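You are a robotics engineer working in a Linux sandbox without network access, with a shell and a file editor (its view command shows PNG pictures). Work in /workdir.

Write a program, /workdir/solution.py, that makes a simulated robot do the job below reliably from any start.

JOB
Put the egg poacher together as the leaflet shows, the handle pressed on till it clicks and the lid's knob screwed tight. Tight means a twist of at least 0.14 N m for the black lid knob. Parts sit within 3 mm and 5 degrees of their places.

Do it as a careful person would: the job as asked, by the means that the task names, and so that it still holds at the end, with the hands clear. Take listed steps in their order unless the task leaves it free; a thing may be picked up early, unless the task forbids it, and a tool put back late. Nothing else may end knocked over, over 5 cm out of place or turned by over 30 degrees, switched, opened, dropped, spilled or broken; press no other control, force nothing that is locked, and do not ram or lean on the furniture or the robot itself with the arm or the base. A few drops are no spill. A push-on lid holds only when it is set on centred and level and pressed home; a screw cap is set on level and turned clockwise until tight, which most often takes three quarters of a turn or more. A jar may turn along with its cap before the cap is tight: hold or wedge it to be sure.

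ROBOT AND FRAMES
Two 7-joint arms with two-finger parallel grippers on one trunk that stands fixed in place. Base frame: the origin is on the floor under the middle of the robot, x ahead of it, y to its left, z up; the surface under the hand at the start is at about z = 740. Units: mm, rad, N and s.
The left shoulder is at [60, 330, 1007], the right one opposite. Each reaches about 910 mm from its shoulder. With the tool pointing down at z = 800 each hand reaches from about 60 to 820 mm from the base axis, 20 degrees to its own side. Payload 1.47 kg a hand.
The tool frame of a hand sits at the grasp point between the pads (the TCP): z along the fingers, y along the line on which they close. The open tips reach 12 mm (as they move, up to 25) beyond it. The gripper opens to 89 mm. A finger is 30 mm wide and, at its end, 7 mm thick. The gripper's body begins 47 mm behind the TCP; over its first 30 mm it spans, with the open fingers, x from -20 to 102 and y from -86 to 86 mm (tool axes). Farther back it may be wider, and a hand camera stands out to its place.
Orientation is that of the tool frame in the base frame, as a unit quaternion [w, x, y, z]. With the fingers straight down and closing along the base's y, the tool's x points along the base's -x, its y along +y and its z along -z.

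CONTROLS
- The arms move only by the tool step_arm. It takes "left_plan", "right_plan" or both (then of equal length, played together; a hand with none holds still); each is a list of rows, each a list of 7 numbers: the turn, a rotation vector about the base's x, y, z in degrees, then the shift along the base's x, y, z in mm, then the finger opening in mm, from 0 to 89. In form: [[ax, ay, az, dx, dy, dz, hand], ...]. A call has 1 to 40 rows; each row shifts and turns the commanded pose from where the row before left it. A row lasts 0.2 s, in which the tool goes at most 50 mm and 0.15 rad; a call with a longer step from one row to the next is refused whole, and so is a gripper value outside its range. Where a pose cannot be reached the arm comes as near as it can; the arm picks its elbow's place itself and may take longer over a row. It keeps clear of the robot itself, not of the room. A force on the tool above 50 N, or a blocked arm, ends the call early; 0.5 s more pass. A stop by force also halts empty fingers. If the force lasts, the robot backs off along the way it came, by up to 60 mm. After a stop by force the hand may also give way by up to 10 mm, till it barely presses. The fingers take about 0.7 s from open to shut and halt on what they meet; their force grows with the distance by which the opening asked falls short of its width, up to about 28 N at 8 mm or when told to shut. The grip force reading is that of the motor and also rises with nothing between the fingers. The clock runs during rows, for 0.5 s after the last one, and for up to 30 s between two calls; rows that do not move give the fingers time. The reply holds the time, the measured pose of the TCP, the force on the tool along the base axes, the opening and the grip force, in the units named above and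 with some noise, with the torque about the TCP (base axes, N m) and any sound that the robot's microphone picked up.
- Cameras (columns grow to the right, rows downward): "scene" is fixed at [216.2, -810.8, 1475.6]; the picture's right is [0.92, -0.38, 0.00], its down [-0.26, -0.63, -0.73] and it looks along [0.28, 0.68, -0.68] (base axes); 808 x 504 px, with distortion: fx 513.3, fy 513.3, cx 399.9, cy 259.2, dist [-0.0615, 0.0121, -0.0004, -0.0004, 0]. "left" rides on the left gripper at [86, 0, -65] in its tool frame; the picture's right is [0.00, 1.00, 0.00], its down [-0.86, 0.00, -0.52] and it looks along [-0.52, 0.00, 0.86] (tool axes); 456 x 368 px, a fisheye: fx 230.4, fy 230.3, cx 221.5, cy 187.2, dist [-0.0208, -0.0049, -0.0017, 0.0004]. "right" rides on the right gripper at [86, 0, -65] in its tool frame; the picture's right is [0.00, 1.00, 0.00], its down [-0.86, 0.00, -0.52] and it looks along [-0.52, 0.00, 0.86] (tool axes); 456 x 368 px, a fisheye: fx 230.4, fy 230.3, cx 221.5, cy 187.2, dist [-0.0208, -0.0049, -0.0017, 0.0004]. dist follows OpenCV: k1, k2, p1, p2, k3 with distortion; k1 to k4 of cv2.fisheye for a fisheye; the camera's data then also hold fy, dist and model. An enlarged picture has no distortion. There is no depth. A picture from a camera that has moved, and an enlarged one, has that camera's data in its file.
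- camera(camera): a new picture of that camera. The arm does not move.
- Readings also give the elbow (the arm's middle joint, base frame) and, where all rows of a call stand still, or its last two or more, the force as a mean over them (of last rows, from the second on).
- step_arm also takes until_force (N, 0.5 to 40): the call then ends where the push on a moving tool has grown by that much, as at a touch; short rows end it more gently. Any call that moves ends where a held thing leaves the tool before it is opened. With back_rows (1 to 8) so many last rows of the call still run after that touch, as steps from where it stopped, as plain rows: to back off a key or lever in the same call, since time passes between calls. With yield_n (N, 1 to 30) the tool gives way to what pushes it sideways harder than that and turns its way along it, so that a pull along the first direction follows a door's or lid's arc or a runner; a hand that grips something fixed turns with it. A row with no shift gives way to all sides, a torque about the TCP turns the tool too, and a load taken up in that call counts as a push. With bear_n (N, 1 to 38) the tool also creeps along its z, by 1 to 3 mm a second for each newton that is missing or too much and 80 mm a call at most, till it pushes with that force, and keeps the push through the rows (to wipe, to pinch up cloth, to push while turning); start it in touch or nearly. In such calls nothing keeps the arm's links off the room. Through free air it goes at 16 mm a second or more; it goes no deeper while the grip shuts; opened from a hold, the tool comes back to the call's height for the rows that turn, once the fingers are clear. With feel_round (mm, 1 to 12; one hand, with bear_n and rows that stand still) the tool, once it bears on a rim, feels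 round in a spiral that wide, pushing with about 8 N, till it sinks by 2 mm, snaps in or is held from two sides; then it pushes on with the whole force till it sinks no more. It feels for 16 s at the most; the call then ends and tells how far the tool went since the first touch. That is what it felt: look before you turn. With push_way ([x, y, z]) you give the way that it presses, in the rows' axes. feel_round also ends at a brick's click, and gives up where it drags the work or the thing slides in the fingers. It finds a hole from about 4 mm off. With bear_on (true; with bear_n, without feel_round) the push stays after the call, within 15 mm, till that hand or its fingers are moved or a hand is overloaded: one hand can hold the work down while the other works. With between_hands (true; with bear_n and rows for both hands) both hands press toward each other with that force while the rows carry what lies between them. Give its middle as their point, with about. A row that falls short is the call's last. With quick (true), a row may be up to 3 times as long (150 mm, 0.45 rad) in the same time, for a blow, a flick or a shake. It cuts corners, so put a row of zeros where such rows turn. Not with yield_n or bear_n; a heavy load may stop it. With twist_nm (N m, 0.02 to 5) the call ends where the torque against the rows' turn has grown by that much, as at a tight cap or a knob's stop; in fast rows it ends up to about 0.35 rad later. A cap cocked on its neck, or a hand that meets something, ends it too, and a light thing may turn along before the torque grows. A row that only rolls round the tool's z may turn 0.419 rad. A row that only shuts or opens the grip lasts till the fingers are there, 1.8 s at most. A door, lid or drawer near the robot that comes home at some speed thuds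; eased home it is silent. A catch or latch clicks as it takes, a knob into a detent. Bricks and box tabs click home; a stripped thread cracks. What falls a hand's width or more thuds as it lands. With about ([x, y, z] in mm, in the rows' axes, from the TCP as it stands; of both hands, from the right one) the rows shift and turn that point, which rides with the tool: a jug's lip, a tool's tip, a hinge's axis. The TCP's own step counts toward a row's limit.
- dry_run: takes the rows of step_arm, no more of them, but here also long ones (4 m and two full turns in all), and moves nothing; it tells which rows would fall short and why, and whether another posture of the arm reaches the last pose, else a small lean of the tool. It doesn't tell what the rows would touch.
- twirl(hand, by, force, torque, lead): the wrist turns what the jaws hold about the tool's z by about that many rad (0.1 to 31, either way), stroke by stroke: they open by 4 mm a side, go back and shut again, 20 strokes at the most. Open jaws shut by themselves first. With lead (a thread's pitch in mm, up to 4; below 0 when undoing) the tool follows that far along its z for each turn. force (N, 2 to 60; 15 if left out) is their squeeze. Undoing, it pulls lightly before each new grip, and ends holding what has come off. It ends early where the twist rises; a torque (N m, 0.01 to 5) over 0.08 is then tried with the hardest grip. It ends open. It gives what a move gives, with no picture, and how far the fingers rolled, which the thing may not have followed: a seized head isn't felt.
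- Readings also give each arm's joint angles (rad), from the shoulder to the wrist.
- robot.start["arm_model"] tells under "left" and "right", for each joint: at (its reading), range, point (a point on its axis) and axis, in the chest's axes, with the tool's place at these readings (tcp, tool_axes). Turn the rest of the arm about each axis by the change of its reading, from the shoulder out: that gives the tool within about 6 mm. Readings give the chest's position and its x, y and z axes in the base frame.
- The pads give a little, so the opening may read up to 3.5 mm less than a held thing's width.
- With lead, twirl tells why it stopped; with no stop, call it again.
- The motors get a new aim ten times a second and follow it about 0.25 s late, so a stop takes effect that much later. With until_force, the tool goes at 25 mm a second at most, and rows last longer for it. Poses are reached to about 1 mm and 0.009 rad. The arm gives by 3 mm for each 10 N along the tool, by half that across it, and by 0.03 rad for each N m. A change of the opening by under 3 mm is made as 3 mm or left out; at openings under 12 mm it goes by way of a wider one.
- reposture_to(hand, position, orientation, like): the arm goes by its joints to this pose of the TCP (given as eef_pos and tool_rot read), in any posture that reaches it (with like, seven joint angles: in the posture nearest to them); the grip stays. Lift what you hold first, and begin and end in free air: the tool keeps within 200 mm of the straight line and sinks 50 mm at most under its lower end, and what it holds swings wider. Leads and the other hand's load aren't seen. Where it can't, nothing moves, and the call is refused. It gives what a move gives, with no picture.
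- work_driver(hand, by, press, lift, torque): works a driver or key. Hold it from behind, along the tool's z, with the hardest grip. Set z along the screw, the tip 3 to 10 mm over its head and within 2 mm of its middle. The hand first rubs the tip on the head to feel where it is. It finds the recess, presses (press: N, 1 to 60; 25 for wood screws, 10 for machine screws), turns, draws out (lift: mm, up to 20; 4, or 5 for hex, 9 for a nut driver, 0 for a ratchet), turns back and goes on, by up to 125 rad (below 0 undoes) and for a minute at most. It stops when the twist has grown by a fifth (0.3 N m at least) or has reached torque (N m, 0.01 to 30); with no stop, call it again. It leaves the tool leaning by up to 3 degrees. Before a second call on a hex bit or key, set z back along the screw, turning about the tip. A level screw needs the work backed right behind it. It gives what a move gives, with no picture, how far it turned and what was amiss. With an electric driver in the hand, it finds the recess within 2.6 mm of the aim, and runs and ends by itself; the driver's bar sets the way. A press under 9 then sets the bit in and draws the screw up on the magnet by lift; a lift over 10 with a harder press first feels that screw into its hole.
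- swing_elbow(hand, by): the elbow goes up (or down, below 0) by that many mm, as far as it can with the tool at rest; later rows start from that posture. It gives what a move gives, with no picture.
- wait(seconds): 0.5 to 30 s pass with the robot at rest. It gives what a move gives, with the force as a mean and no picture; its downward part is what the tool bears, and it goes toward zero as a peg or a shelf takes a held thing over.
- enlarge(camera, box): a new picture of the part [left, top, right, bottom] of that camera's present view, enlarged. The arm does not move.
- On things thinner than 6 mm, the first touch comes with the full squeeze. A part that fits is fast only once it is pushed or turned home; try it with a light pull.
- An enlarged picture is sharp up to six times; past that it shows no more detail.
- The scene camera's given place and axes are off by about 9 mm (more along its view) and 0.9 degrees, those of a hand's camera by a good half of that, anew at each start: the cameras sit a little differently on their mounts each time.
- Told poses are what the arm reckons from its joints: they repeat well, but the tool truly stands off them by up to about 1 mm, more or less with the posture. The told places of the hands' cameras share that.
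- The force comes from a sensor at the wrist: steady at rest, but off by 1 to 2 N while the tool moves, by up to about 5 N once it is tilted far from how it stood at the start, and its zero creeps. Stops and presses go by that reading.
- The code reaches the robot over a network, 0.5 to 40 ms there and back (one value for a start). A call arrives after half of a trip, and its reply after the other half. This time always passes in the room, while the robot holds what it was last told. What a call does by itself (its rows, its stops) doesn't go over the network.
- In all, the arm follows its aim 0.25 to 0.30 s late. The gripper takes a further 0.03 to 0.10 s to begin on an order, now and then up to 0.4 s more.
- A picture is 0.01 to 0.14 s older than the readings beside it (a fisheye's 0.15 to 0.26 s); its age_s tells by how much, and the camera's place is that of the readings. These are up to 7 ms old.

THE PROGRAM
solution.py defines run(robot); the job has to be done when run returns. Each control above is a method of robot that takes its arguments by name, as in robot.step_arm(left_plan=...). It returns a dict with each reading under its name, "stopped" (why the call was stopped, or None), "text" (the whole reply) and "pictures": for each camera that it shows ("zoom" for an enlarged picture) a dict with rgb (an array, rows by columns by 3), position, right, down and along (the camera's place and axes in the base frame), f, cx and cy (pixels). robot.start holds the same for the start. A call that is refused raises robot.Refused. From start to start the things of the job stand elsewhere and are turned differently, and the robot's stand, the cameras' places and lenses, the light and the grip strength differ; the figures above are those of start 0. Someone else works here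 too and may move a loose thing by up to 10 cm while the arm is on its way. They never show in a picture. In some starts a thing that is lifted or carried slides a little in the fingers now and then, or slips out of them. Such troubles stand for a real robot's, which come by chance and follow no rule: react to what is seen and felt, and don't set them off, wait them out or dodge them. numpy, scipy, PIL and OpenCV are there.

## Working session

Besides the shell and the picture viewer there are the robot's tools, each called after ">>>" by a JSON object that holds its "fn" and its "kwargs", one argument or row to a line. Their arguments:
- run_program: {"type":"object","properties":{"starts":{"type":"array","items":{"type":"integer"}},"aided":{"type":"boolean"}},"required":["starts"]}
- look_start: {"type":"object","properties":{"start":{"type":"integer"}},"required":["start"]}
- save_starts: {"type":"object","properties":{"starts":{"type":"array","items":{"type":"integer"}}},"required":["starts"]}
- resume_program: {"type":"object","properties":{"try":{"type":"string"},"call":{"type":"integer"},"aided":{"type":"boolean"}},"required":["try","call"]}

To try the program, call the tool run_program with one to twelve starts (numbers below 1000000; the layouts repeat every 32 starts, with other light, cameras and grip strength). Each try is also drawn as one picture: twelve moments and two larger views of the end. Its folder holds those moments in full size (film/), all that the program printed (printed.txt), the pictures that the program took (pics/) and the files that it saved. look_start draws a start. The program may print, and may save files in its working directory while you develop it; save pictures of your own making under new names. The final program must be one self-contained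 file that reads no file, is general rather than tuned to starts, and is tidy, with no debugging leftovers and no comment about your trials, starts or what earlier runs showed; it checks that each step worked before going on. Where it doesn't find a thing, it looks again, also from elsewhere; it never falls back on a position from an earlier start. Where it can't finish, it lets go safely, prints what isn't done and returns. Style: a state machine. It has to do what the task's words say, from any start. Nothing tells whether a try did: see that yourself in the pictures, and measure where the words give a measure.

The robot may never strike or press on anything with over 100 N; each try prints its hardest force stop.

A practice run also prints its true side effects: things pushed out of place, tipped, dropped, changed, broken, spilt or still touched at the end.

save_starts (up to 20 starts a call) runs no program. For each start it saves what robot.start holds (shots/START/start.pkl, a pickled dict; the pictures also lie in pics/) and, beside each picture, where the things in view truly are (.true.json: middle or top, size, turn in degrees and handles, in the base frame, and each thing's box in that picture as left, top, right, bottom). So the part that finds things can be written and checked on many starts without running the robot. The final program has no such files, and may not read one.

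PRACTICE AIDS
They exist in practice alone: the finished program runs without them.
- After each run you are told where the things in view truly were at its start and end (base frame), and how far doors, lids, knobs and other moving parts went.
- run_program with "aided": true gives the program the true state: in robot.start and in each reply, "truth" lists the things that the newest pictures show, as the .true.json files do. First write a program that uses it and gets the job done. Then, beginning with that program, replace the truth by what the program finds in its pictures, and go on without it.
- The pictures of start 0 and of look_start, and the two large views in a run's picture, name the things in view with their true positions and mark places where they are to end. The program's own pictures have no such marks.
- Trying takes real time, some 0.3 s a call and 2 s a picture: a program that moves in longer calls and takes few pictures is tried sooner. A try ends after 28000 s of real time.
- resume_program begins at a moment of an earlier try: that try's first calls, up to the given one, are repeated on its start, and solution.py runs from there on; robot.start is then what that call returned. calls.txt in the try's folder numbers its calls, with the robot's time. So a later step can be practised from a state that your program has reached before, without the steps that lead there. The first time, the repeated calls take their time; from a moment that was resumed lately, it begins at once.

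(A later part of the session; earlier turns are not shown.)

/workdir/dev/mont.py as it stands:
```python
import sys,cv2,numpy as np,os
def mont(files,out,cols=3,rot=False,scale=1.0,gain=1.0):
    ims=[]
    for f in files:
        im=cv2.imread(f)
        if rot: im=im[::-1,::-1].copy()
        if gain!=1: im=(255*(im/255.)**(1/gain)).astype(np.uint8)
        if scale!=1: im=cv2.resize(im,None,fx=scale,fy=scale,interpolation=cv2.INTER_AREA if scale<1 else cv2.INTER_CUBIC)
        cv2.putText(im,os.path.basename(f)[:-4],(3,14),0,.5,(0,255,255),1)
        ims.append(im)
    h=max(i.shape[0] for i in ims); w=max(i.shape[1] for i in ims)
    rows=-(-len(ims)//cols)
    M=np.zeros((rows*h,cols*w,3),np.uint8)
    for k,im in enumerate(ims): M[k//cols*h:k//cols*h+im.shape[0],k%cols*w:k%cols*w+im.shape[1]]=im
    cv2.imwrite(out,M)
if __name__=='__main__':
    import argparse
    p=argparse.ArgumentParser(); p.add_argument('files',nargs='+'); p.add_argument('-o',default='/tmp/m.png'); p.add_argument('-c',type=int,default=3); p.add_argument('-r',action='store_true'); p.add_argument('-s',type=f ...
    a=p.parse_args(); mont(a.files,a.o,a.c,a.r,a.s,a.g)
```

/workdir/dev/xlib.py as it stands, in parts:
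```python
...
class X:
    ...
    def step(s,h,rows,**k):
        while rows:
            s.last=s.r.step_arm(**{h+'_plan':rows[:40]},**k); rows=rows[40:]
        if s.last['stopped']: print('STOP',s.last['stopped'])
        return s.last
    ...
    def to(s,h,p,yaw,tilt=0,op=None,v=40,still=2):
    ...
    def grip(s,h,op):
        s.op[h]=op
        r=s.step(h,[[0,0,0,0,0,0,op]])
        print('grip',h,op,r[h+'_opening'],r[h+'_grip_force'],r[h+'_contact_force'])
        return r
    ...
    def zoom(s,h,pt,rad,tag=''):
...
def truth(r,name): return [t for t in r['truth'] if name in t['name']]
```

>>> {"fn": "resume_program", "kwargs": {
  "try": "008_start0",
  "call": 14,
  "aided": true
}}

```text
start 0: the program crashed; ended at 57 s after 14 calls; force stops 0; side effects: ep rack is still touched; picture: runs/011_start0/film.png
truly, at the start (base frame, mm): steel poaching pan middle [614.0, -53.0, 772.0], turned -51.0 degrees; cup rack middle [564.0, -221.0, 756.0], turned -50.0 degrees; black poaching cup middle [714.0, 110.0, 761.0], turned -56.0 degrees; black poaching cup middle [718.0, 261.0, 761.0], turned 68.0 degrees; black poaching cup middle [643.0, 393.0, 761.0], turned 9.0 degrees; black poaching cup middle [462.0, 410.0, 761.0], turned -142.0 degrees; glass poacher lid middle [510.0, 212.0, 766.0], turned -93.0 degrees; black lid knob middle [640.0, -413.0, 754.0], turned 78.0 degrees; clip-on pan handle middle [517.0, -510.0, 749.0], turned 148.0 degrees
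truly, at the end (base frame, mm): steel poaching pan middle [617.0, -54.0, 772.0], turned -50.0 degrees; cup rack middle [602.0, -35.0, 844.0], turned -50.0 degrees; black poaching cup middle [714.0, 110.0, 761.0], turned -56.0 degrees; black poaching cup middle [718.0, 261.0, 761.0], turned 68.0 degrees; black poaching cup middle [643.0, 393.0, 761.0], turned 9.0 degrees; black poaching cup middle [462.0, 410.0, 761.0], turned -142.0 degrees; glass poacher lid middle [510.0, 212.0, 766.0], turned -93.0 degrees; black lid knob middle [640.0, -413.0, 754.0], turned 78.0 degrees; clip-on pan handle middle [729.0, -188.0, 799.0], turned -50.0 degrees; leaflet middle [898.0, -59.0, 873.0], turned -90.0 degrees
   36.1 [684.1, -133.8, 817.5] F [-14.0, -2.8, 30.9] [-11.16, -2.07, 24.53] T [-0.14, 0.51, 0.27] op 25.8 28.1 {'heard': 'snap'}
grip right 40 40.5 0.0 [-0.1, 0.1, -0.1]
to left [500. 300. 950.] 309 err [-0.5  0.1  1.1] [0.05 0.1  0.07] F [0.0, -0.1, 0.2] op 9.5 t 43.6 [0.173, -0.077, -0.103, 2.173, -0.01, 1.047, 2.328]
   T steel poaching pan [617.0, -54.0, 772.0] -50.0 0 [740.0, 804.0]
to right [ 563.2 -221.   900. ] -90 err [-1.2  0.2  0.4] [ 0.24  0.08 -0.  ] F [0.0, 0.1, -0.2] op 50.3 t 48.4 [0.293, 0.215, -0.086, 1.972, 0.026, 0.955, -1.377]
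to right [ 563.2 -221.   771. ] -90 err [ 0.4 -0.2  0.3] [-0.24 -0.08 -0.  ] F [-0.1, 0.0, -0.1] op 50.3 t 50.2 [0.319, 0.45, -0.106, 2.063, 0.068, 0.632, -1.405]
grip right 0 16.0 27.6 [-0.1, 0.2, -0.1]
to right [ 563.2 -236.   775. ] -90 err [ 0.1  0.2 -0.9] [-0.24 -0.08 -0.  ] F [-0.1, 0.2, -1.7] op 16.0 t 52.5 [0.295, 0.435, -0.112, 2.075, 0.07, 0.634, -1.431]
to right [ 563.2 -236.   870. ] -90 err [-0.3  0.3  1.1] [ 0.08 -0.08  0.16] F [-0.2, 0.1, -1.9] op 16.0 t 54.6 [0.291, 0.25, -0.113, 2.019, 0.038, 0.873, -1.414]
   54.6 [562.9, -235.7, 871.1] F [-0.2, 0.1, -1.9] [-0.44, 0.02, -1.53] T [-0.02, -0.02, 0.0] op 16.0 28.3 {}
to right [601.9 -36.  860. ] -90 err [ 0.4  0.3 -0.9] [ 0.08 -0.08  0.16] F [-0.3, 0.2, -1.5] op 16.0 t 56.8 [0.497, 0.597, 0.0, 1.527, 0.002, 1.016, -1.075]
Traceback (most recent call last):
  File "solution.py", line 96, in run
    x.to('right',pan+Z(860),-90+py+50); x.zoom('right',pan+Z(815),110,'rackheld')
                                        ~~~~~~^^^^^^^^^^^^^^^^^^^^^^^^^^^^^^^^^^^
  File "solution.py", line 67, in zoom
    uv,d,f=s.proj(h,pt); w=f*np.arctan(rad/d)
           ~~~~~~^^^^^^
  File "solution.py", line 62, in proj
    k=s.r.start['pictures'][h]
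      ~~~~~~~~~~~~~~~~~~~~~^^^
KeyError: 'right'
```

```bash
cd /workdir; sed -i "s/k=s.r.start\['pictures'\]\[h\]/k=dict(f=230.4,cx=221.5,cy=187.2,dist=[-0.0208,-0.0049,-0.0017,0.0004])/" dev/xlib.py; cat dev/xlib.py dev/e1.py > solution.py
```

```text
(no output)
```

>>> {"fn": "resume_program", "kwargs": {
  "try": "008_start0",
  "call": 14,
  "aided": true
}}

```text
start 0: the program ran to its end; ended at 161 s after 82 calls; force stops 0; side effects: none; picture: runs/012_start0/film.png
truly, at the start (base frame, mm): steel poaching pan middle [614.0, -53.0, 772.0], turned -51.0 degrees; cup rack middle [564.0, -221.0, 756.0], turned -50.0 degrees; black poaching cup middle [714.0, 110.0, 761.0], turned -56.0 degrees; black poaching cup middle [718.0, 261.0, 761.0], turned 68.0 degrees; black poaching cup middle [643.0, 393.0, 761.0], turned 9.0 degrees; black poaching cup middle [462.0, 410.0, 761.0], turned -142.0 degrees; glass poacher lid middle [510.0, 212.0, 766.0], turned -93.0 degrees; black lid knob middle [640.0, -413.0, 754.0], turned 78.0 degrees; clip-on pan handle middle [517.0, -510.0, 749.0], turned 148.0 degrees
truly, at the end (base frame, mm): steel poaching pan middle [617.0, -54.0, 772.0], turned -50.0 degrees; cup rack middle [603.0, -36.0, 797.0], turned -49.0 degrees; black poaching cup middle [657.0, -40.0, 781.0], turned -5.0 degrees; black poaching cup middle [606.0, 19.0, 781.0], turned 86.0 degrees; black poaching cup middle [549.0, -30.0, 781.0], turned 175.0 degrees; black poaching cup middle [598.0, -90.0, 781.0], turned -94.0 degrees; glass poacher lid middle [602.0, -35.0, 823.0], turned -93.0 degrees; black lid knob middle [640.0, -413.0, 754.0], turned 78.0 degrees; clip-on pan handle middle [729.0, -188.0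, 799.0], turned -50.0 degrees
e T [0.01, -0.03, 0.01] op 71.7 27.9 {}
grip left 84 83.6 0.1 [0.2, -0.1, -0.1]
   138.3 [597.2, -87.9, 802.6] F [0.2, -0.1, -0.1] [0.09, -0.13, -0.12] T [0.02, 0.02, 0.0] op 83.6 0.1 {}
to left [601.9 -36.  950. ] 90 err [-0.6 -0.4  0.6] [0.08 0.08 0.08] F [0.4, -0.2, -0.1] op 83.6 t 142.6 [0.333, 0.731, 0.447, 1.101, -0.298, 1.372, -0.833]
   T cup rack [603.0, -36.0, 797.0] -49.0 0 [781.0, 813.0]
   T black poaching cup [657.0, -40.0, 781.0] -5.0 0 [760.0, 803.0]
   T black poaching cup [606.0, 19.0, 781.0] 86.0 0 [760.0, 803.0]
   T black poaching cup [549.0, -30.0, 781.0] 175.0 0 [760.0, 803.0]
   T black poaching cup [598.0, -90.0, 781.0] -94.0 0 [760.0, 803.0]
to left [510.2 214.  880. ] 90 err [ 0.6  0.6 -0.2] [0. 0. 0.] F [0.0, -0.4, 0.1] op 59.5 t 145.1 [-0.161, 0.105, 0.417, 2.192, -0.056, 0.853, -1.279]
to left [510.2 214.  796.3] 90 err [ 0.2 -0.3  0.2] [0. 0. 0.] F [0.3, 0.0, 0.0] op 59.5 t 146.7 [-0.127, 0.283, 0.379, 2.255, -0.175, 0.63, -1.192]
grip left 0 25.8 27.9 [0.3, -0.1, 0.9]
to left [510.2 214.  900. ] 90 err [ 0.6 -0.2 -0.7] [0.   0.16 0.  ] F [0.3, -0.1, -3.0] op 25.8 t 150.0 [-0.159, 0.073, 0.417, 2.166, -0.037, 0.911, -1.292]
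   150.0 [510.8, 213.8, 899.3] F [0.3, -0.1, -3.0] [0.13, -0.19, -2.67] T [0.02, 0.04, -0.01] op 25.8 27.7 {}
to left [601.9 -34.2 880. ] 90 err [-0.7  0.6 -0.6] [-0.   -0.16  0.16] F [0.4, -0.1, -3.3] op 25.8 t 152.4 [0.312, 0.754, 0.426, 1.271, -0.312, 1.178, -0.815]
STOP stopped in row 17 (left hand): the force on the tool changed by as much as was asked; the commanded pose now lies on the row's line, as far along as the tool got
   156.3 [601.9, -34.3, 853.7] F [0.7, -0.8, -1.8] None T [0.12, 0.13, -0.02] op 25.8 28.3 {}
grip left 50 50.3 0.1 [0.4, -0.3, -0.2]
to left [500. 300. 950.] 90 err [0.2 0.3 0.5] [-0.08 -0.08  0.16] F [0.0, -0.3, 0.0] op 50.3 t 161.4 [-0.234, -0.08, 0.295, 2.176, 0.028, 1.04, -1.525]
   T steel poaching pan [617.0, -54.0, 772.0] -50.0 0 [740.0, 804.0]
   T cup rack [603.0, -36.0, 797.0] -49.0 0 [781.0, 813.0]
   T black poaching cup [657.0, -40.0, 781.0] -5.0 0 [760.0, 803.0]
   T black poaching cup [606.0, 19.0, 781.0] 86.0 0 [760.0, 803.0]
   T black poaching cup [549.0, -30.0, 781.0] 175.0 0 [760.0, 803.0]
   T black poaching cup [598.0, -90.0, 781.0] -94.0 0 [760.0, 803.0]
   T glass poacher lid [602.0, -35.0, 823.0] -93.0 0 [797.0, 850.0]
   T black lid knob [640.0, -413.0, 754.0] 78.0 0 [740.0, 768.0]
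   T clip-on pan handle [729.0, -188.0, 799.0] -50.0 0 [790.0, 808.0]
```

```bash
cd /workdir/runs/012_start0; grep -E "^   [0-9]" printed.txt | cut -c1-160; tail -1 calls.txt; python3 ../../dev/mont.py z_rackheld.png z_cupheld0.png z_cupheld2.png z_cups.png z_boss.png z_lidheld.png -c 3 -o /tmp/m2.png -g 1.3
cd /workdir; cat > dev/e1.py <<'EOF'
def U(a): return np.array([np.cos(np.radians(a)),np.sin(np.radians(a)),0])
def show(r,h):
    print('  ',r['time_s'],r[h+'_eef_pos'],'F',r[h+'_contact_force'],r.get(h+'_mean force'),'T',r[h+'_ft_torque'],'op',r[h+'_opening'],r[h+'_grip_force'],r[h+'_joint angles'][6],(r['stopped'] or '')[:90],{k:v for k,v in r.items() if not k.startswith(('left','right','chest','truth','text','pictures','time','stopped'))})
def run(robot):
    x=X(robot); x.last=robot.wait(seconds=.5); x.op={'left':50,'right':40}
    def T(n):
        for t in truth(robot.camera(camera='scene'),n): print('   T',t['name'],t['centre'],t['yaw'],t['tilt'],t['foot_top_z'],{k:v for k,v in t.items() if k not in('name','centre','yaw','tilt','foot_top_z','size')})
    Z=lambda z:np.array([0,0,z])
    k=np.array([639.9,-412.7,0]); lid=np.array([601.5,-35,0])
    x.to('right',k+Z(850),-30,op=70); x.to('right',k+Z(740+12+24.4),-30); x.zoom('right',k+Z(760),50,'knobnear'); x.grip('right',0)
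    x.to('right',k+Z(930),-30); x.to('right',lid+Z(915),-10); x.zoom('right',lid+Z(870),55,'knobheld')
    x.to('right',lid+Z(892),-10);x.to('right',lid+Z(892),-10); x.zoom('right',lid+Z(850),55,'knobheld2')
    r=x.step('right',[[0,0,0,0,0,-1.5,0]]*16,until_force=3); show(r,'right'); T('lid')
    r=x.step('right',[[0,0,0,0,0,0,0]]*6,bear_n=6); show(r,'right'); T('knob')
    for i in range(10):
        for j in range(2):
            r=x.step('right',[[0,0,-15,0,0,0,0]]*10,bear_n=6,twist_nm=.25); show(r,'right'); T('lid')
            if r['stopped']: break
        if r['stopped']: break
        x.grip('right',55); x.step('right',[[0,0,20,0,0,0,55]]*15); r=x.grip('right',0); show(r,'right')
    x.grip('right',55); x.step('right',[[0,0,0,0,0,20,55]]*4); T('')
EOF
cat dev/xlib.py dev/e1.py > solution.py
```

```text
   36.1 [684.1, -133.8, 817.5] F [-14.0, -2.8, 30.9] [-11.16, -2.07, 24.53] T [-0.14, 0.51, 0.27] op 25.8 28.1 {'heard': 'snap'}
   54.6 [563.2, -235.6, 870.3] F [-0.2, 0.2, -1.7] [-0.42, 0.09, -1.48] T [-0.04, -0.03, 0.0] op 16.0 28.0 {}
   60.4 [602.8, -36.2, 812.0] F [0.0, 0.2, -0.1] None T [-0.03, -0.15, 0.0] op 16.0 28.1 {}
   76.9 [713.7, 111.9, 869.3] F [-0.1, -0.2, -0.2] [-0.14, -0.1, 0.08] T [0.02, -0.01, 0.0] op 72.1 28.0 {}
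   82.8 [655.4, -39.2, 802.5] F [0.3, 0.0, 0.3] None T [-0.01, 0.04, 0.0] op 72.1 28.0 {}
   83.8 [655.4, -39.1, 802.4] F [0.2, 0.1, 0.1] [0.21, 0.02, 0.18] T [-0.02, 0.03, 0.01] op 83.6 0.1 {}
   93.1 [717.5, 263.6, 869.8] F [0.0, 0.0, -0.5] [-0.1, 0.0, -0.25] T [0.0, 0.0, 0.0] op 71.7 27.5 {}
   98.9 [607.2, 19.5, 802.6] F [0.0, -0.1, 0.3] None T [0.02, -0.01, 0.0] op 71.7 27.4 {}
   99.8 [607.2, 19.5, 802.6] F [0.2, -0.2, -0.1] [0.16, -0.2, -0.06] T [0.02, 0.03, 0.0] op 83.6 0.1 {}
   109.6 [643.0, 394.7, 869.8] F [0.2, -0.2, -0.2] [-0.06, -0.26, -0.12] T [0.03, 0.03, 0.0] op 71.7 27.5 {}
   119.2 [548.8, -29.7, 802.5] F [0.4, -0.3, 0.3] None T [0.02, 0.03, 0.0] op 71.7 27.9 {}
   120.1 [548.8, -29.7, 802.5] F [0.2, -0.4, 0.1] [0.16, -0.31, 0.09] T [0.05, 0.02, 0.01] op 83.6 0.1 {}
   130.3 [462.0, 412.1, 870.5] F [0.0, -0.1, -0.7] [-0.08, -0.17, -0.49] T [0.01, 0.0, 0.0] op 71.7 28.3 {}
   137.4 [598.2, -88.3, 802.5] F [0.1, 0.0, 0.5] None T [0.01, -0.03, 0.01] op 71.7 27.9 {}
   138.3 [597.2, -87.9, 802.6] F [0.2, -0.1, -0.1] [0.09, -0.13, -0.12] T [0.02, 0.02, 0.0] op 83.6 0.1 {}
   150.0 [510.8, 213.8, 899.3] F [0.3, -0.1, -3.0] [0.13, -0.19, -2.67] T [0.02, 0.04, -0.01] op 25.8 27.7 {}
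   156.3 [601.9, -34.3, 853.7] F [0.7, -0.8, -1.8] None T [0.12, 0.13, -0.02] op 25.8 28.3 {}
96 161.5 s camera
```

View /tmp/m2.png

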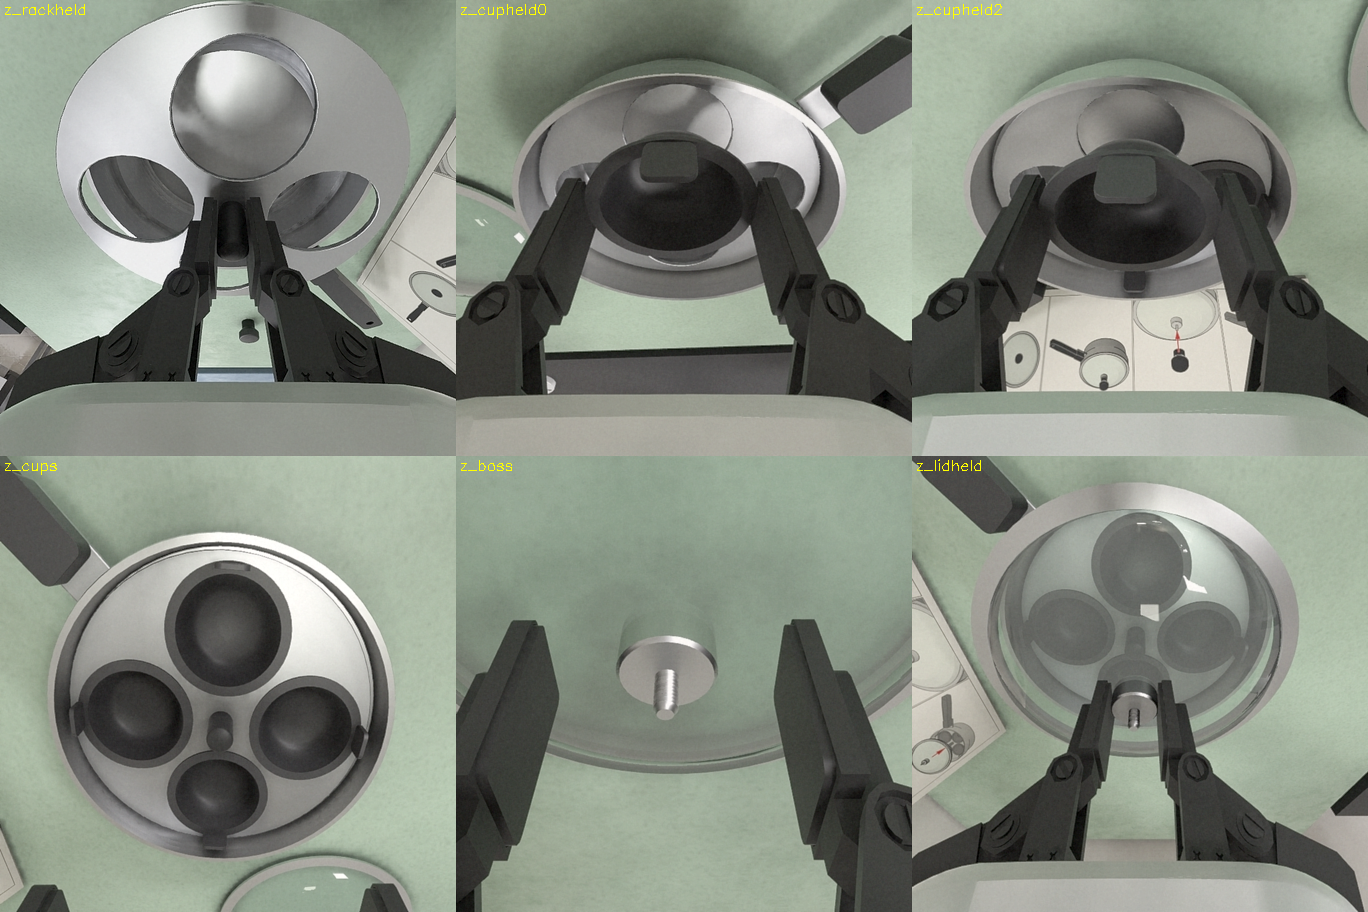

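>>> {"fn": "resume_program", "kwargs": {
  "try": "012_start0",
  "call": 96,
  "aided": true
}}

```text
start 0: the program ran to its end; ended at 231 s after 48 calls; force stops 0; side effects: none; picture: runs/013_start0/film.png
truly, at the start (base frame, mm): steel poaching pan middle [614.0, -53.0, 772.0], turned -51.0 degrees; cup rack middle [564.0, -221.0, 756.0], turned -50.0 degrees; black poaching cup middle [714.0, 110.0, 761.0], turned -56.0 degrees; black poaching cup middle [718.0, 261.0, 761.0], turned 68.0 degrees; black poaching cup middle [643.0, 393.0, 761.0], turned 9.0 degrees; black poaching cup middle [462.0, 410.0, 761.0], turned -142.0 degrees; glass poacher lid middle [510.0, 212.0, 766.0], turned -93.0 degrees; black lid knob middle [640.0, -413.0, 754.0], turned 78.0 degrees; clip-on pan handle middle [517.0, -510.0, 749.0], turned 148.0 degrees
truly, at the end (base frame, mm): steel poaching pan middle [617.0, -54.0, 772.0], turned -51.0 degrees; cup rack middle [604.0, -36.0, 797.0], turned -50.0 degrees; black poaching cup middle [657.0, -40.0, 781.0], turned -6.0 degrees; black poaching cup middle [608.0, 19.0, 781.0], turned 85.0 degrees; black poaching cup middle [550.0, -29.0, 781.0], turned 174.0 degrees; black poaching cup middle [598.0, -90.0, 781.0], turned -95.0 degrees; glass poacher lid middle [604.0, -36.0, 823.0], turned 97.0 degrees; black lid knob middle [604.0, -36.0, 853.0], turned -72.0 degrees; clip-on pan handle middle [729.0, -189.0, 799.0], turned -51.0 degrees; leaflet middle [898.0, -59.0, 873.0], turned -90.0 degrees
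-0.7, -0.5, 6.3] None T [-0.1, 0.09, 0.02] op 37.7 27.3 0.112  {}
   T glass poacher lid [603.0, -35.0, 823.0] -93.0 0 [797.0, 850.0] {}
   T black lid knob [603.0, -36.0, 854.0] 67.0 0 [840.0, 868.0] {}
   208.3 [602.1, -35.1, 867.3] F [-1.2, -1.1, 5.5] None T [-0.06, 0.04, 0.04] op 37.7 28.1 2.553  {}
   T glass poacher lid [603.0, -35.0, 823.0] -93.0 0 [797.0, 850.0] {}
   T black lid knob [603.0, -35.0, 854.0] -83.0 0 [840.0, 868.0] {}
grip right 55 55.1 0.0 [-0.7, 0.1, -0.4]
grip right 0 37.1 28.0 [-0.7, 0.1, 0.0]
   214.7 [601.5, -35.0, 863.1] F [-0.7, 0.1, 0.0] [-0.51, 0.16, -0.24] T [-0.01, -0.08, 0.03] op 37.1 28.0 -2.307  {}
   217.2 [603.8, -34.6, 862.6] F [0.9, 0.2, 5.6] None T [-0.09, 0.08, 0.03] op 37.1 28.0 0.133  {}
   T glass poacher lid [603.0, -36.0, 823.0] -93.0 0 [797.0, 850.0] {}
   T black lid knob [603.0, -36.0, 853.0] 127.0 0 [839.0, 867.0] {}
   220.2 [602.5, -35.3, 862.3] F [-3.5, -1.6, 6.9] None T [-0.03, 0.08, 0.16] op 37.1 27.4 2.564  {}
   T glass poacher lid [603.0, -35.0, 823.0] 147.0 0 [797.0, 850.0] {}
   T black lid knob [603.0, -35.0, 853.0] -22.0 0 [839.0, 867.0] {}
grip right 55 54.7 0.1 [-0.3, 0.1, -0.2]
grip right 0 36.7 28.2 [-0.2, 0.3, -0.3]
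   226.7 [601.1, -34.8, 857.8] F [-0.2, 0.3, -0.3] [-0.38, 0.2, -0.16] T [-0.03, -0.03, 0.0] op 36.7 28.2 -2.286  {}
STOP stopped in row 5 (right hand): the torque grew by the amount asked; the commanded pose is now the measured one
   228.4 [602.7, -34.3, 856.9] F [-0.1, 0.1, 0.4] None T [0.01, -0.06, -0.08] op 36.7 27.7 -1.431 stopped in row 5 (right hand): the torque grew by the amount asked; the commanded pose is  {}
   T glass poacher lid [604.0, -36.0, 823.0] 97.0 0 [797.0, 850.0] {}
   T black lid knob [604.0, -36.0, 853.0] -72.0 0 [839.0, 867.0] {}
grip right 55 54.4 0.0 [-0.4, -0.1, -0.2]
   T steel poaching pan [617.0, -54.0, 772.0] -51.0 0 [740.0, 804.0] {}
   T cup rack [604.0, -36.0, 797.0] -50.0 0 [781.0, 813.0] {}
   T black poaching cup [657.0, -40.0, 781.0] -6.0 0 [760.0, 803.0] {}
   T black poaching cup [608.0, 19.0, 781.0] 85.0 0 [760.0, 803.0] {}
   T black poaching cup [550.0, -29.0, 781.0] 174.0 0 [760.0, 803.0] {}
   T black poaching cup [598.0, -90.0, 781.0] -95.0 0 [760.0, 803.0] {}
   T glass poacher lid [604.0, -36.0, 823.0] 97.0 0 [797.0, 850.0] {}
   T black lid knob [604.0, -36.0, 853.0] -72.0 0 [839.0, 867.0] {}
   T clip-on pan handle [729.0, -189.0, 799.0] -51.0 0 [790.0, 808.0] {}
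   T leaflet [898.0, -59.0, 873.0] -90.0 0 [740.0, 1005.0] {}
```

```bash
cd /workdir/runs/013_start0; grep -v "^grip" printed.txt | head -42 | cut -c1-150; cat calls.txt | sed -n '97,112p' | tr '\n' ';'; python3 ../../dev/mont.py z_knobnear.png z_knobheld.png z_knobheld2.png -c 3 -o /tmp/m2.png -g 1.3
```

```text
to right [ 639.9 -412.7  850. ] -30 err [ 0.7 -0.1  0.4] [-0.03 -0.11 -0.02] F [-0.3, 0.1, -0.3] op 70.0 t 165.1 [-0.03, 0.51, -0.131, 1.698, 0.08, 0.
to right [ 639.9 -412.7  776.4] -30 err [-1.4  0.  -0.1] [ 0.14  0.08 -0.02] F [-0.4, -0.1, -0.2] op 70.0 t 166.4 [-0.051, 0.628, -0.106, 1.74, 0.091,
to right [ 639.9 -412.7  930. ] -30 err [ 0.  -0.1 -0.4] [ 0.14  0.08 -0.02] F [-0.4, 0.1, -0.5] op 37.7 t 169.4 [-0.028, 0.424, -0.14, 1.593, 0.065, 
to right [601.5 -35.  915. ] -10 err [ 1.1  0.9 -0.2] [-0.13 -0.22  0.02] F [-0.3, 0.0, -0.4] op 37.7 t 172.3 [0.435, 0.548, 0.087, 1.443, -0.054, 1.1
to right [601.5 -35.  892. ] -10 err [-0.3 -0.5 -1.2] [0.13 0.22 0.02] F [-0.1, -0.1, -0.5] op 37.7 t 173.5 [0.426, 0.564, 0.093, 1.487, -0.052, 1.094
to right [601.5 -35.  892. ] -10 err [0.3 0.4 1.2] [0.12 0.1  0.02] F [-0.3, 0.1, -0.5] op 37.7 t 174.7 [0.428, 0.565, 0.093, 1.48, -0.052, 1.1, -2.43
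STOP stopped in row 12 (right hand): the force on the tool changed by as much as was asked; the commanded pose now lies on the row's line, as far alon
   177.7 [601.8, -35.1, 878.7] F [0.0, 0.4, 0.0] None T [-0.15, 0.0, 0.01] op 37.7 28.2 -2.429 stopped in row 12 (right hand): the force on the tool c
   T glass poacher lid [603.0, -36.0, 823.0] -93.0 0 [797.0, 850.0] {}
   T black lid knob [603.0, -36.0, 856.0] 98.0 0 [842.0, 870.0] {}
   179.4 [602.1, -35.0, 878.6] F [-2.7, -1.0, 5.8] [-2.27, -0.86, 5.32] T [-0.22, 0.08, 0.01] op 37.7 27.8 -2.429  {}
   T black lid knob [603.0, -36.0, 856.0] 98.0 0 [842.0, 870.0] {}
   182.0 [603.0, -34.9, 877.7] F [-1.3, -1.2, 5.8] None T [-0.08, 0.05, 0.03] op 37.7 28.1 0.026  {}
   T glass poacher lid [603.0, -36.0, 823.0] -93.0 0 [797.0, 850.0] {}
   T black lid knob [603.0, -36.0, 856.0] -52.0 0 [842.0, 870.0] {}
   184.6 [602.3, -35.5, 877.4] F [-0.2, -0.8, 3.8] None T [-0.04, 0.04, 0.03] op 37.7 28.0 2.484  {}
   T glass poacher lid [603.0, -36.0, 823.0] -93.0 0 [797.0, 850.0] {}
   T black lid knob [603.0, -36.0, 855.0] 158.0 0 [841.0, 869.0] {}
   191.3 [602.0, -34.8, 873.6] F [-0.4, 0.0, -0.4] [-0.37, 0.07, -0.38] T [0.0, -0.07, 0.01] op 37.1 27.7 -2.384  {}
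   193.9 [603.2, -34.8, 873.1] F [-0.5, 0.2, 6.2] None T [-0.1, 0.14, 0.03] op 37.1 27.9 0.072  {}
   T glass poacher lid [603.0, -36.0, 823.0] -93.0 0 [797.0, 850.0] {}
   T black lid knob [603.0, -36.0, 855.0] 8.0 0 [841.0, 869.0] {}
   196.4 [602.3, -35.5, 872.6] F [-0.8, -0.7, 4.9] None T [-0.08, 0.1, 0.04] op 37.1 27.9 2.52  {}
   T glass poacher lid [603.0, -36.0, 823.0] -93.0 0 [797.0, 850.0] {}
   T black lid knob [603.0, -36.0, 854.0] -142.0 0 [840.0, 868.0] {}
   203.2 [601.9, -34.8, 868.7] F [-0.5, -0.1, -0.1] [-0.36, 0.06, -0.07] T [0.0, -0.06, 0.0] op 37.7 28.1 -2.342  {}
   205.8 [603.0, -34.8, 867.8] F [-0.7, -0.5, 6.3] None T [-0.1, 0.09, 0.02] op 37.7 27.3 0.112  {}
   T glass poacher lid [603.0, -35.0, 823.0] -93.0 0 [797.0, 850.0] {}
   T black lid knob [603.0, -36.0, 854.0] 67.0 0 [840.0, 868.0] {}
   208.3 [602.1, -35.1, 867.3] F [-1.2, -1.1, 5.5] None T [-0.06, 0.04, 0.04] op 37.7 28.1 2.553  {}
   T glass poacher lid [603.0, -35.0, 823.0] -93.0 0 [797.0, 850.0] {}
   T black lid knob [603.0, -35.0, 854.0] -83.0 0 [840.0, 868.0] {}
   214.7 [601.5, -35.0, 863.1] F [-0.7, 0.1, 0.0] [-0.51, 0.16, -0.24] T [-0.01, -0.08, 0.03] op 37.1 28.0 -2.307  {}
   217.2 [603.8, -34.6, 862.6] F [0.9, 0.2, 5.6] None T [-0.09, 0.08, 0.03] op 37.1 28.0 0.133  {}
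   T glass poacher lid [603.0, -36.0, 823.0] -93.0 0 [797.0, 850.0] {}
   T black lid knob [603.0, -36.0, 853.0] 127.0 0 [839.0, 867.0] {}
   220.2 [602.5, -35.3, 862.3] F [-3.5, -1.6, 6.9] None T [-0.03, 0.08, 0.16] op 37.1 27.4 2.564  {}
   T glass poacher lid [603.0, -35.0, 823.0] 147.0 0 [797.0, 850.0] {}
   T black lid knob [603.0, -35.0, 853.0] -22.0 0 [839.0, 867.0] {}
   226.7 [601.1, -34.8, 857.8] F [-0.2, 0.3, -0.3] [-0.38, 0.2, -0.16] T [-0.03, -0.03, 0.0] op 36.7 28.2 -2.286  {}
STOP stopped in row 5 (right hand): the torque grew by the amount asked; the commanded pose is now the measured one
   228.4 [602.7, -34.3, 856.9] F [-0.1, 0.1, 0.4] None T [0.01, -0.06, -0.08] op 36.7 27.7 -1.431 stopped in row 5 (right hand): the torque grew by th
97 162.5 s wait;98 165.1 s step_arm;99 166.4 s step_arm;100 166.4 s enlarge;101 167.6 s step_arm;102 169.4 s step_arm;103 172.3 s step_arm;104 172.4 s enlarge;105 173.5 s step_arm;106 174.7 s step_arm;107 174.7 s enlarge;108 177.7 s step_arm;109 177.7 s camera;110 179.4 s step_arm;111 179.5 s camera;112 182.0 s step_arm;
```

View /tmp/m2.png

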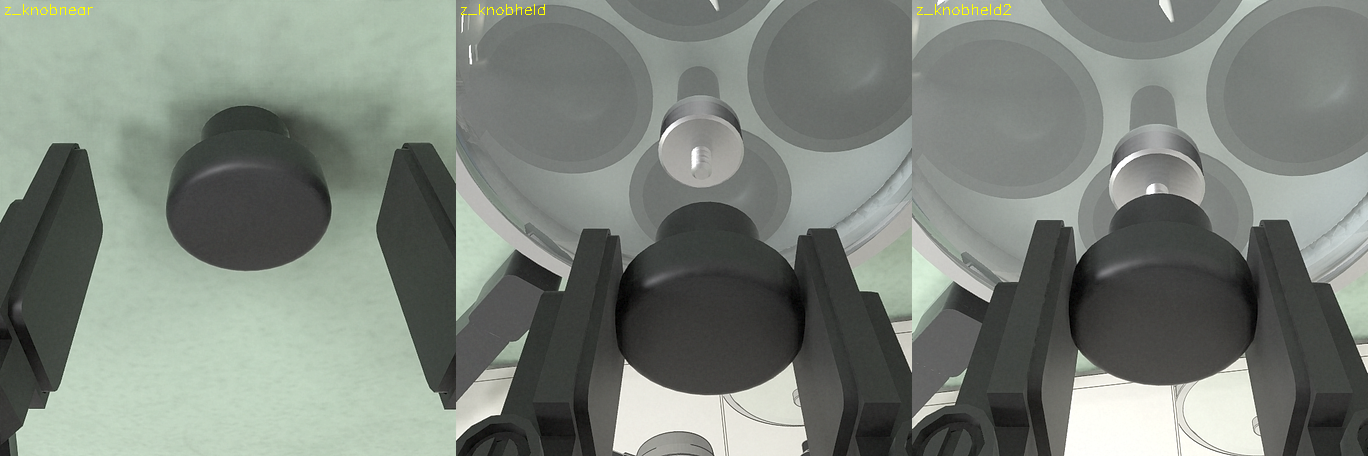

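```bash
cd /workdir
grep -n "21[0-9]\.\|22[0-9]\." runs/013_start0/calls.txt | tr '\n' ';'
cat > dev/e1.py <<'EOF'
def show(r,h):
    print('  ',r['time_s'],r[h+'_eef_pos'],r.get(h+'_mean force'),'T',r[h+'_ft_torque'],r[h+'_opening'],r[h+'_joint angles'][6],(r['stopped'] or '')[:60],r.get('heard',''),end=' ')
def run(robot):
    x=X(robot); x.last=robot.wait(seconds=.5); x.op={'left':50,'right':0}
    def T(n):
        print([t['yaw'] for t in robot.camera(camera='scene')['truth'] if 'lid' in t['name'] or 'steel' in t['name']])
    r=x.step('right',[[0,0,0,0,0,0,0]]*6,bear_n=16); show(r,'right'); T('')
    for i in range(16):
        r=x.step('right',[[0,0,-2.5,0,0,0,0]]*2+[[0,0,0,0,0,0,0]]*2,bear_n=16 if i<10 else 30); show(r,'right'); T('')
EOF
cat dev/xlib.py dev/e1.py > solution.py
```

```text
131:131 213.5 s step_arm;132:132 214.7 s step_arm;133:133 217.2 s step_arm;134:134 217.2 s camera;135:135 220.2 s step_arm;136:136 220.2 s camera;137:137 221.6 s step_arm;138:138 225.2 s step_arm;139:139 226.7 s step_arm;140:140 228.4 s step_arm;141:141 228.4 s camera;142:142 229.4 s step_arm;
```

>>> {"fn": "resume_program", "kwargs": {
  "try": "013_start0",
  "call": 134,
  "aided": true
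}}

```text
start 0: the program ran to its end; ended at 242 s after 35 calls; force stops 0; side effects: ep lid is still touched; ep knob is still touched; picture: runs/014_start0/film.png
truly, at the start (base frame, mm): steel poaching pan middle [614.0, -53.0, 772.0], turned -51.0 degrees; cup rack middle [564.0, -221.0, 756.0], turned -50.0 degrees; black poaching cup middle [714.0, 110.0, 761.0], turned -56.0 degrees; black poaching cup middle [718.0, 261.0, 761.0], turned 68.0 degrees; black poaching cup middle [643.0, 393.0, 761.0], turned 9.0 degrees; black poaching cup middle [462.0, 410.0, 761.0], turned -142.0 degrees; glass poacher lid middle [510.0, 212.0, 766.0], turned -93.0 degrees; black lid knob middle [640.0, -413.0, 754.0], turned 78.0 degrees; clip-on pan handle middle [517.0, -510.0, 749.0], turned 148.0 degrees
truly, at the end (base frame, mm): steel poaching pan middle [620.0, -49.0, 772.0], turned -55.0 degrees; cup rack middle [607.0, -30.0, 797.0], turned -54.0 degrees; black poaching cup middle [660.0, -38.0, 781.0], turned -10.0 degrees; black poaching cup middle [615.0, 25.0, 781.0], turned 81.0 degrees; black poaching cup middle [554.0, -20.0, 781.0], turned 170.0 degrees; black poaching cup middle [598.0, -84.0, 781.0], turned -99.0 degrees; glass poacher lid middle [607.0, -29.0, 823.0], turned -120.0 degrees; black lid knob middle [607.0, -29.0, 853.0], turned 70.0 degrees; clip-on pan handle middle [721.0, -192.0, 799.0], turned -55.0 degrees; leaflet middle [898.0, -59.0, 873.0], turned -90.0 degrees
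   220.0 [603.8, -34.5, 862.6] [-4.05, -2.49, 14.25] T [-0.06, 0.03, 0.04] 37.1 0.136   [-50.0, -93.0, 127.0]
   221.4 [603.8, -34.5, 862.6] [-5.39, -3.4, 15.74] T [-0.03, -0.07, 0.06] 37.1 0.215   [-50.0, -93.0, 122.0]
   222.8 [603.9, -34.6, 862.5] [-5.43, -3.55, 16.13] T [-0.04, 0.0, 0.11] 37.1 0.295   [-50.0, -93.0, 117.0]
   224.2 [603.9, -34.7, 862.5] [-5.65, -3.74, 16.87] T [-0.08, -0.02, 0.16] 37.1 0.377   [-50.0, -93.0, 112.0]
   225.6 [603.9, -34.7, 862.5] [-5.14, -3.21, 15.68] T [-0.06, -0.02, 0.21] 37.1 0.457   [-50.0, -93.0, 107.0]
   227.0 [604.0, -34.8, 862.4] [-5.12, -3.2, 16.35] T [-0.26, 0.03, 0.24] 37.1 0.538   [-50.0, -93.0, 102.0]
   228.4 [604.0, -34.8, 862.4] [-5.5, -3.83, 16.21] T [-0.1, 0.03, 0.24] 37.1 0.616   [-50.0, -93.0, 98.0]
   229.8 [603.9, -34.5, 862.2] [-5.0, -2.88, 15.58] T [-0.12, -0.01, 0.38] 37.1 0.696   [-50.0, -97.0, 93.0]
   231.2 [604.6, -34.7, 862.1] [-3.54, -3.47, 15.17] T [-0.1, 0.04, 0.38] 37.1 0.777   [-50.0, -101.0, 89.0]
   232.6 [604.5, -34.2, 861.9] [-4.33, -2.99, 14.95] T [-0.07, 0.01, 0.4] 37.7 0.852   [-50.0, -105.0, 85.0]
   233.9 [604.3, -34.0, 861.6] [-3.76, -1.85, 15.77] T [-0.08, 0.04, 0.34] 37.7 0.935   [-51.0, -109.0, 81.0]
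   235.3 [605.0, -34.6, 859.4] [-9.61, -5.72, 27.49] T [-0.12, 0.09, 0.06] 37.1 1.021   [-51.0, -109.0, 81.0]
   236.7 [605.5, -35.1, 856.1] [-9.18, -6.55, 28.01] T [-0.12, 0.1, 0.13] 37.1 1.101   [-51.0, -109.0, 81.0]
   238.1 [606.0, -35.7, 852.3] [-8.92, -6.71, 26.49] T [0.02, -0.01, 0.19] 40.1 1.178   [-51.0, -109.0, 81.0]
   239.5 [607.1, -33.5, 851.2] [-4.61, -4.6, 28.64] T [-0.02, 0.13, 0.67] 40.8 1.244   [-52.0, -112.0, 78.0]
   240.9 [606.8, -33.4, 851.3] [-5.37, -4.04, 29.21] T [0.02, 0.08, 0.69] 40.8 1.319   [-53.0, -116.0, 75.0]
   242.3 [608.2, -31.6, 851.2] [-2.83, -2.2, 28.93] T [0.1, 0.0, 0.62] 40.5 1.403   [-55.0, -120.0, 70.0]
```

```bash
cd /workdir
cat > dev/e1.py <<'EOF'
def run(robot):
    x=X(robot)
    x.to('left',[400,300,1000],90)
    x.to('right',[600,-300,900],-120)
    P=lambda r:print('  ',r['right_eef_pos'],r['right_tool_rot'],r['right_ft_torque'],r['right_contact_force'])
    print('wait')
    for i in range(4): P(robot.wait(seconds=.5))
    print('zero rows')
    for i in range(6): P(x.step('right',[[0,0,0,0,0,0,89]]))
    print('tiny')
    for i in range(6): P(x.step('right',[[0,0,0,.3,0,0,89]]))
    print('down')
    for i in range(6): P(x.step('right',[[0,0,0,0,0,-2,89]]*2,until_force=5))
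    for d in ([120,0,0],[140,0,0],[160,0,0],[200,0,0],[200,0,-90]):
        r=robot.dry_run(right_plan=[[0,0,0,*d,89]]); print(d,{k:v for k,v in r.items() if k not in('truth','text')})
    r=robot.dry_run(right_plan=[[0,0,0,160,0,0,89]]+[[0,0,0,5,0,0,89]]*8); print(r['text'])
    r=robot.dry_run(right_plan=[[0,0,170,0,0,0,89]]); print(r['text'])
    r=x.to('right',[750,-300,900],-120);r=x.to('right',[765,-300,900],-120);r=x.to('right',[775,-300,900],-120); print(r['text'])
    r=x.to('right',[500,-300,900],-120)
    r=robot.swing_elbow(hand='right',by=100); print(r['text'])
EOF
cat dev/xlib.py dev/e1.py > solution.py
```

```text
(no output)
```

>>> {"fn": "run_program", "kwargs": {
  "starts": [1],
  "aided": true
}}

```text
start 1: the program ran to its end; ended at 35 s after 36 calls; force stops 0; side effects: none; picture: runs/015_start1/film.png
truly, at the start (base frame, mm): steel poaching pan middle [596.0, -47.0, 772.0], turned -48.0 degrees; cup rack middle [533.0, -331.0, 756.0], turned 7.0 degrees; black poaching cup middle [714.0, 49.0, 761.0], turned -51.0 degrees; black poaching cup middle [738.0, 339.0, 761.0], turned 71.0 degrees; black poaching cup middle [641.0, 493.0, 761.0], turned -64.0 degrees; black poaching cup middle [474.0, 473.0, 761.0], turned 11.0 degrees; glass poacher lid middle [519.0, 232.0, 766.0], turned -104.0 degrees; black lid knob middle [720.0, -258.0, 754.0], turned -152.0 degrees; clip-on pan handle middle [645.0, -497.0, 749.0], turned -170.0 degrees
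truly, at the end (base frame, mm): steel poaching pan middle [596.0, -47.0, 772.0], turned -48.0 degrees; cup rack middle [533.0, -331.0, 756.0], turned 7.0 degrees; black poaching cup middle [714.0, 49.0, 761.0], turned -51.0 degrees; black poaching cup middle [738.0, 339.0, 761.0], turned 71.0 degrees; black poaching cup middle [641.0, 493.0, 761.0], turned -64.0 degrees; black poaching cup middle [474.0, 473.0, 761.0], turned 11.0 degrees; glass poacher lid middle [519.0, 232.0, 766.0], turned -104.0 degrees; black lid knob middle [720.0, -258.0, 754.0], turned -152.0 degrees; clip-on pan handle middle [645.0, -497.0, 749.0], turned -170.0 degrees
and would fall short: row 1 (row 1: joint 7 at its end (1 is at the shoulder); short by 0.0 mm and 0.14 rad; another posture of the arm reaches the last pose)
to right [ 750. -300.  900.] -120 err [ 0.   0.5 -0.4] [-0.06  0.1  -0.25] F [0.3, 0.4, -0.2] op 88.9 t 29.5 [0.272, 0.963, -0.506, 0.862, 0.415, 1.396, -1.154]
to right [ 765. -300.  900.] -120 err [-0.5 -1.   0.5] [-0.06  0.1   0.1 ] F [-0.1, 0.0, 0.1] op 88.9 t 30.7 [0.187, 1.098, -0.476, 0.593, 0.421, 1.508, -1.122]
to right [ 775. -300.  900.] -120 err [-4.5  0.6  0.5] [ 0.39 -0.44  0.41] F [0.0, 0.7, 0.1] op 88.9 t 31.5 [0.108, 1.22, -0.41, 0.342, 0.391, 1.599, -1.079]
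time_s: 31.5
left_eef_pos: [400.1, 300.8, 999.8]
left_tool_rot: [-0.002, 0.707, -0.707, 0.0]
left_contact_force: [0.4, 0.0, 0.0]
left_ft_torque: [0.01, 0.05, 0.01]
left_opening: 88.9
left_grip_force: 0.0
left_joint angles: [0.571, -0.508, -0.407, 2.382, -0.208, 1.236, -1.293]
left_elbow: [-13.1, 402.0, 1287.1]
right_eef_pos: [770.5, -299.4, 900.5]
right_tool_rot: [-0.001, 0.864, 0.503, 0.005]
right_contact_force: [0.0, 0.7, 0.1]
right_ft_torque: [-0.07, 0.0, 0.0]
right_opening: 88.9
right_grip_force: 0.0
right_joint angles: [0.108, 1.22, -0.41, 0.342, 0.391, 1.599, -1.079]
right_elbow: [352.1, -319.0, 1063.0]
right hand out of reach, approached as far as the arm can: row 1 (row 1: the arm is stretched; short by 5.0 mm and 0.0 rad)
right joints allow a turn about the tool's z of: [4.189, -2.094]
chest position: [0.1, 0.1, 1007.0]
chest axes: [[1.0, 0.0, 0.0], [0.0, 1.0, -0.0002], [0.0, 0.0002, 1.0]]
to right [ 500. -300.  900.] -120 err [-0.1 -1.8 -0.8] [-0.04 -0.16 -0.41] F [-0.2, 0.3, 0.2] op 88.9 t 34.3 [0.672, -0.014, -0.607, 2.26, -0.01, 0.89, -0.967]
time_s: 35.2
left_eef_pos: [400.2, 300.3, 999.9]
left_tool_rot: [-0.002, 0.707, -0.707, 0.0]
left_contact_force: [0.3, -0.5, 0.0]
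left_ft_torque: [0.08, 0.03, -0.01]
left_opening: 88.9
left_grip_force: 0.1
left_joint angles: [0.571, -0.508, -0.407, 2.381, -0.208, 1.236, -1.293]
left_elbow: [-13.1, 401.9, 1287.0]
right_eef_pos: [500.1, -301.9, 899.2]
right_tool_rot: [0.001, 0.868, 0.497, 0.001]
right_contact_force: [-0.2, 0.3, 0.2]
right_ft_torque: [-0.04, -0.04, 0.01]
right_opening: 88.9
right_grip_force: 0.0
right_joint angles: [0.672, -0.012, -0.607, 2.26, -0.01, 0.892, -0.969]
right_elbow: [109.8, -329.1, 1301.0]
right hand out of reach, approached as far as the arm can: row 1
chest position: [0.1, -0.1, 1007.0]
chest axes: [[1.0, 0.0, 0.0], [0.0, 1.0, 0.0], [0.0, 0.0, 1.0]]
```

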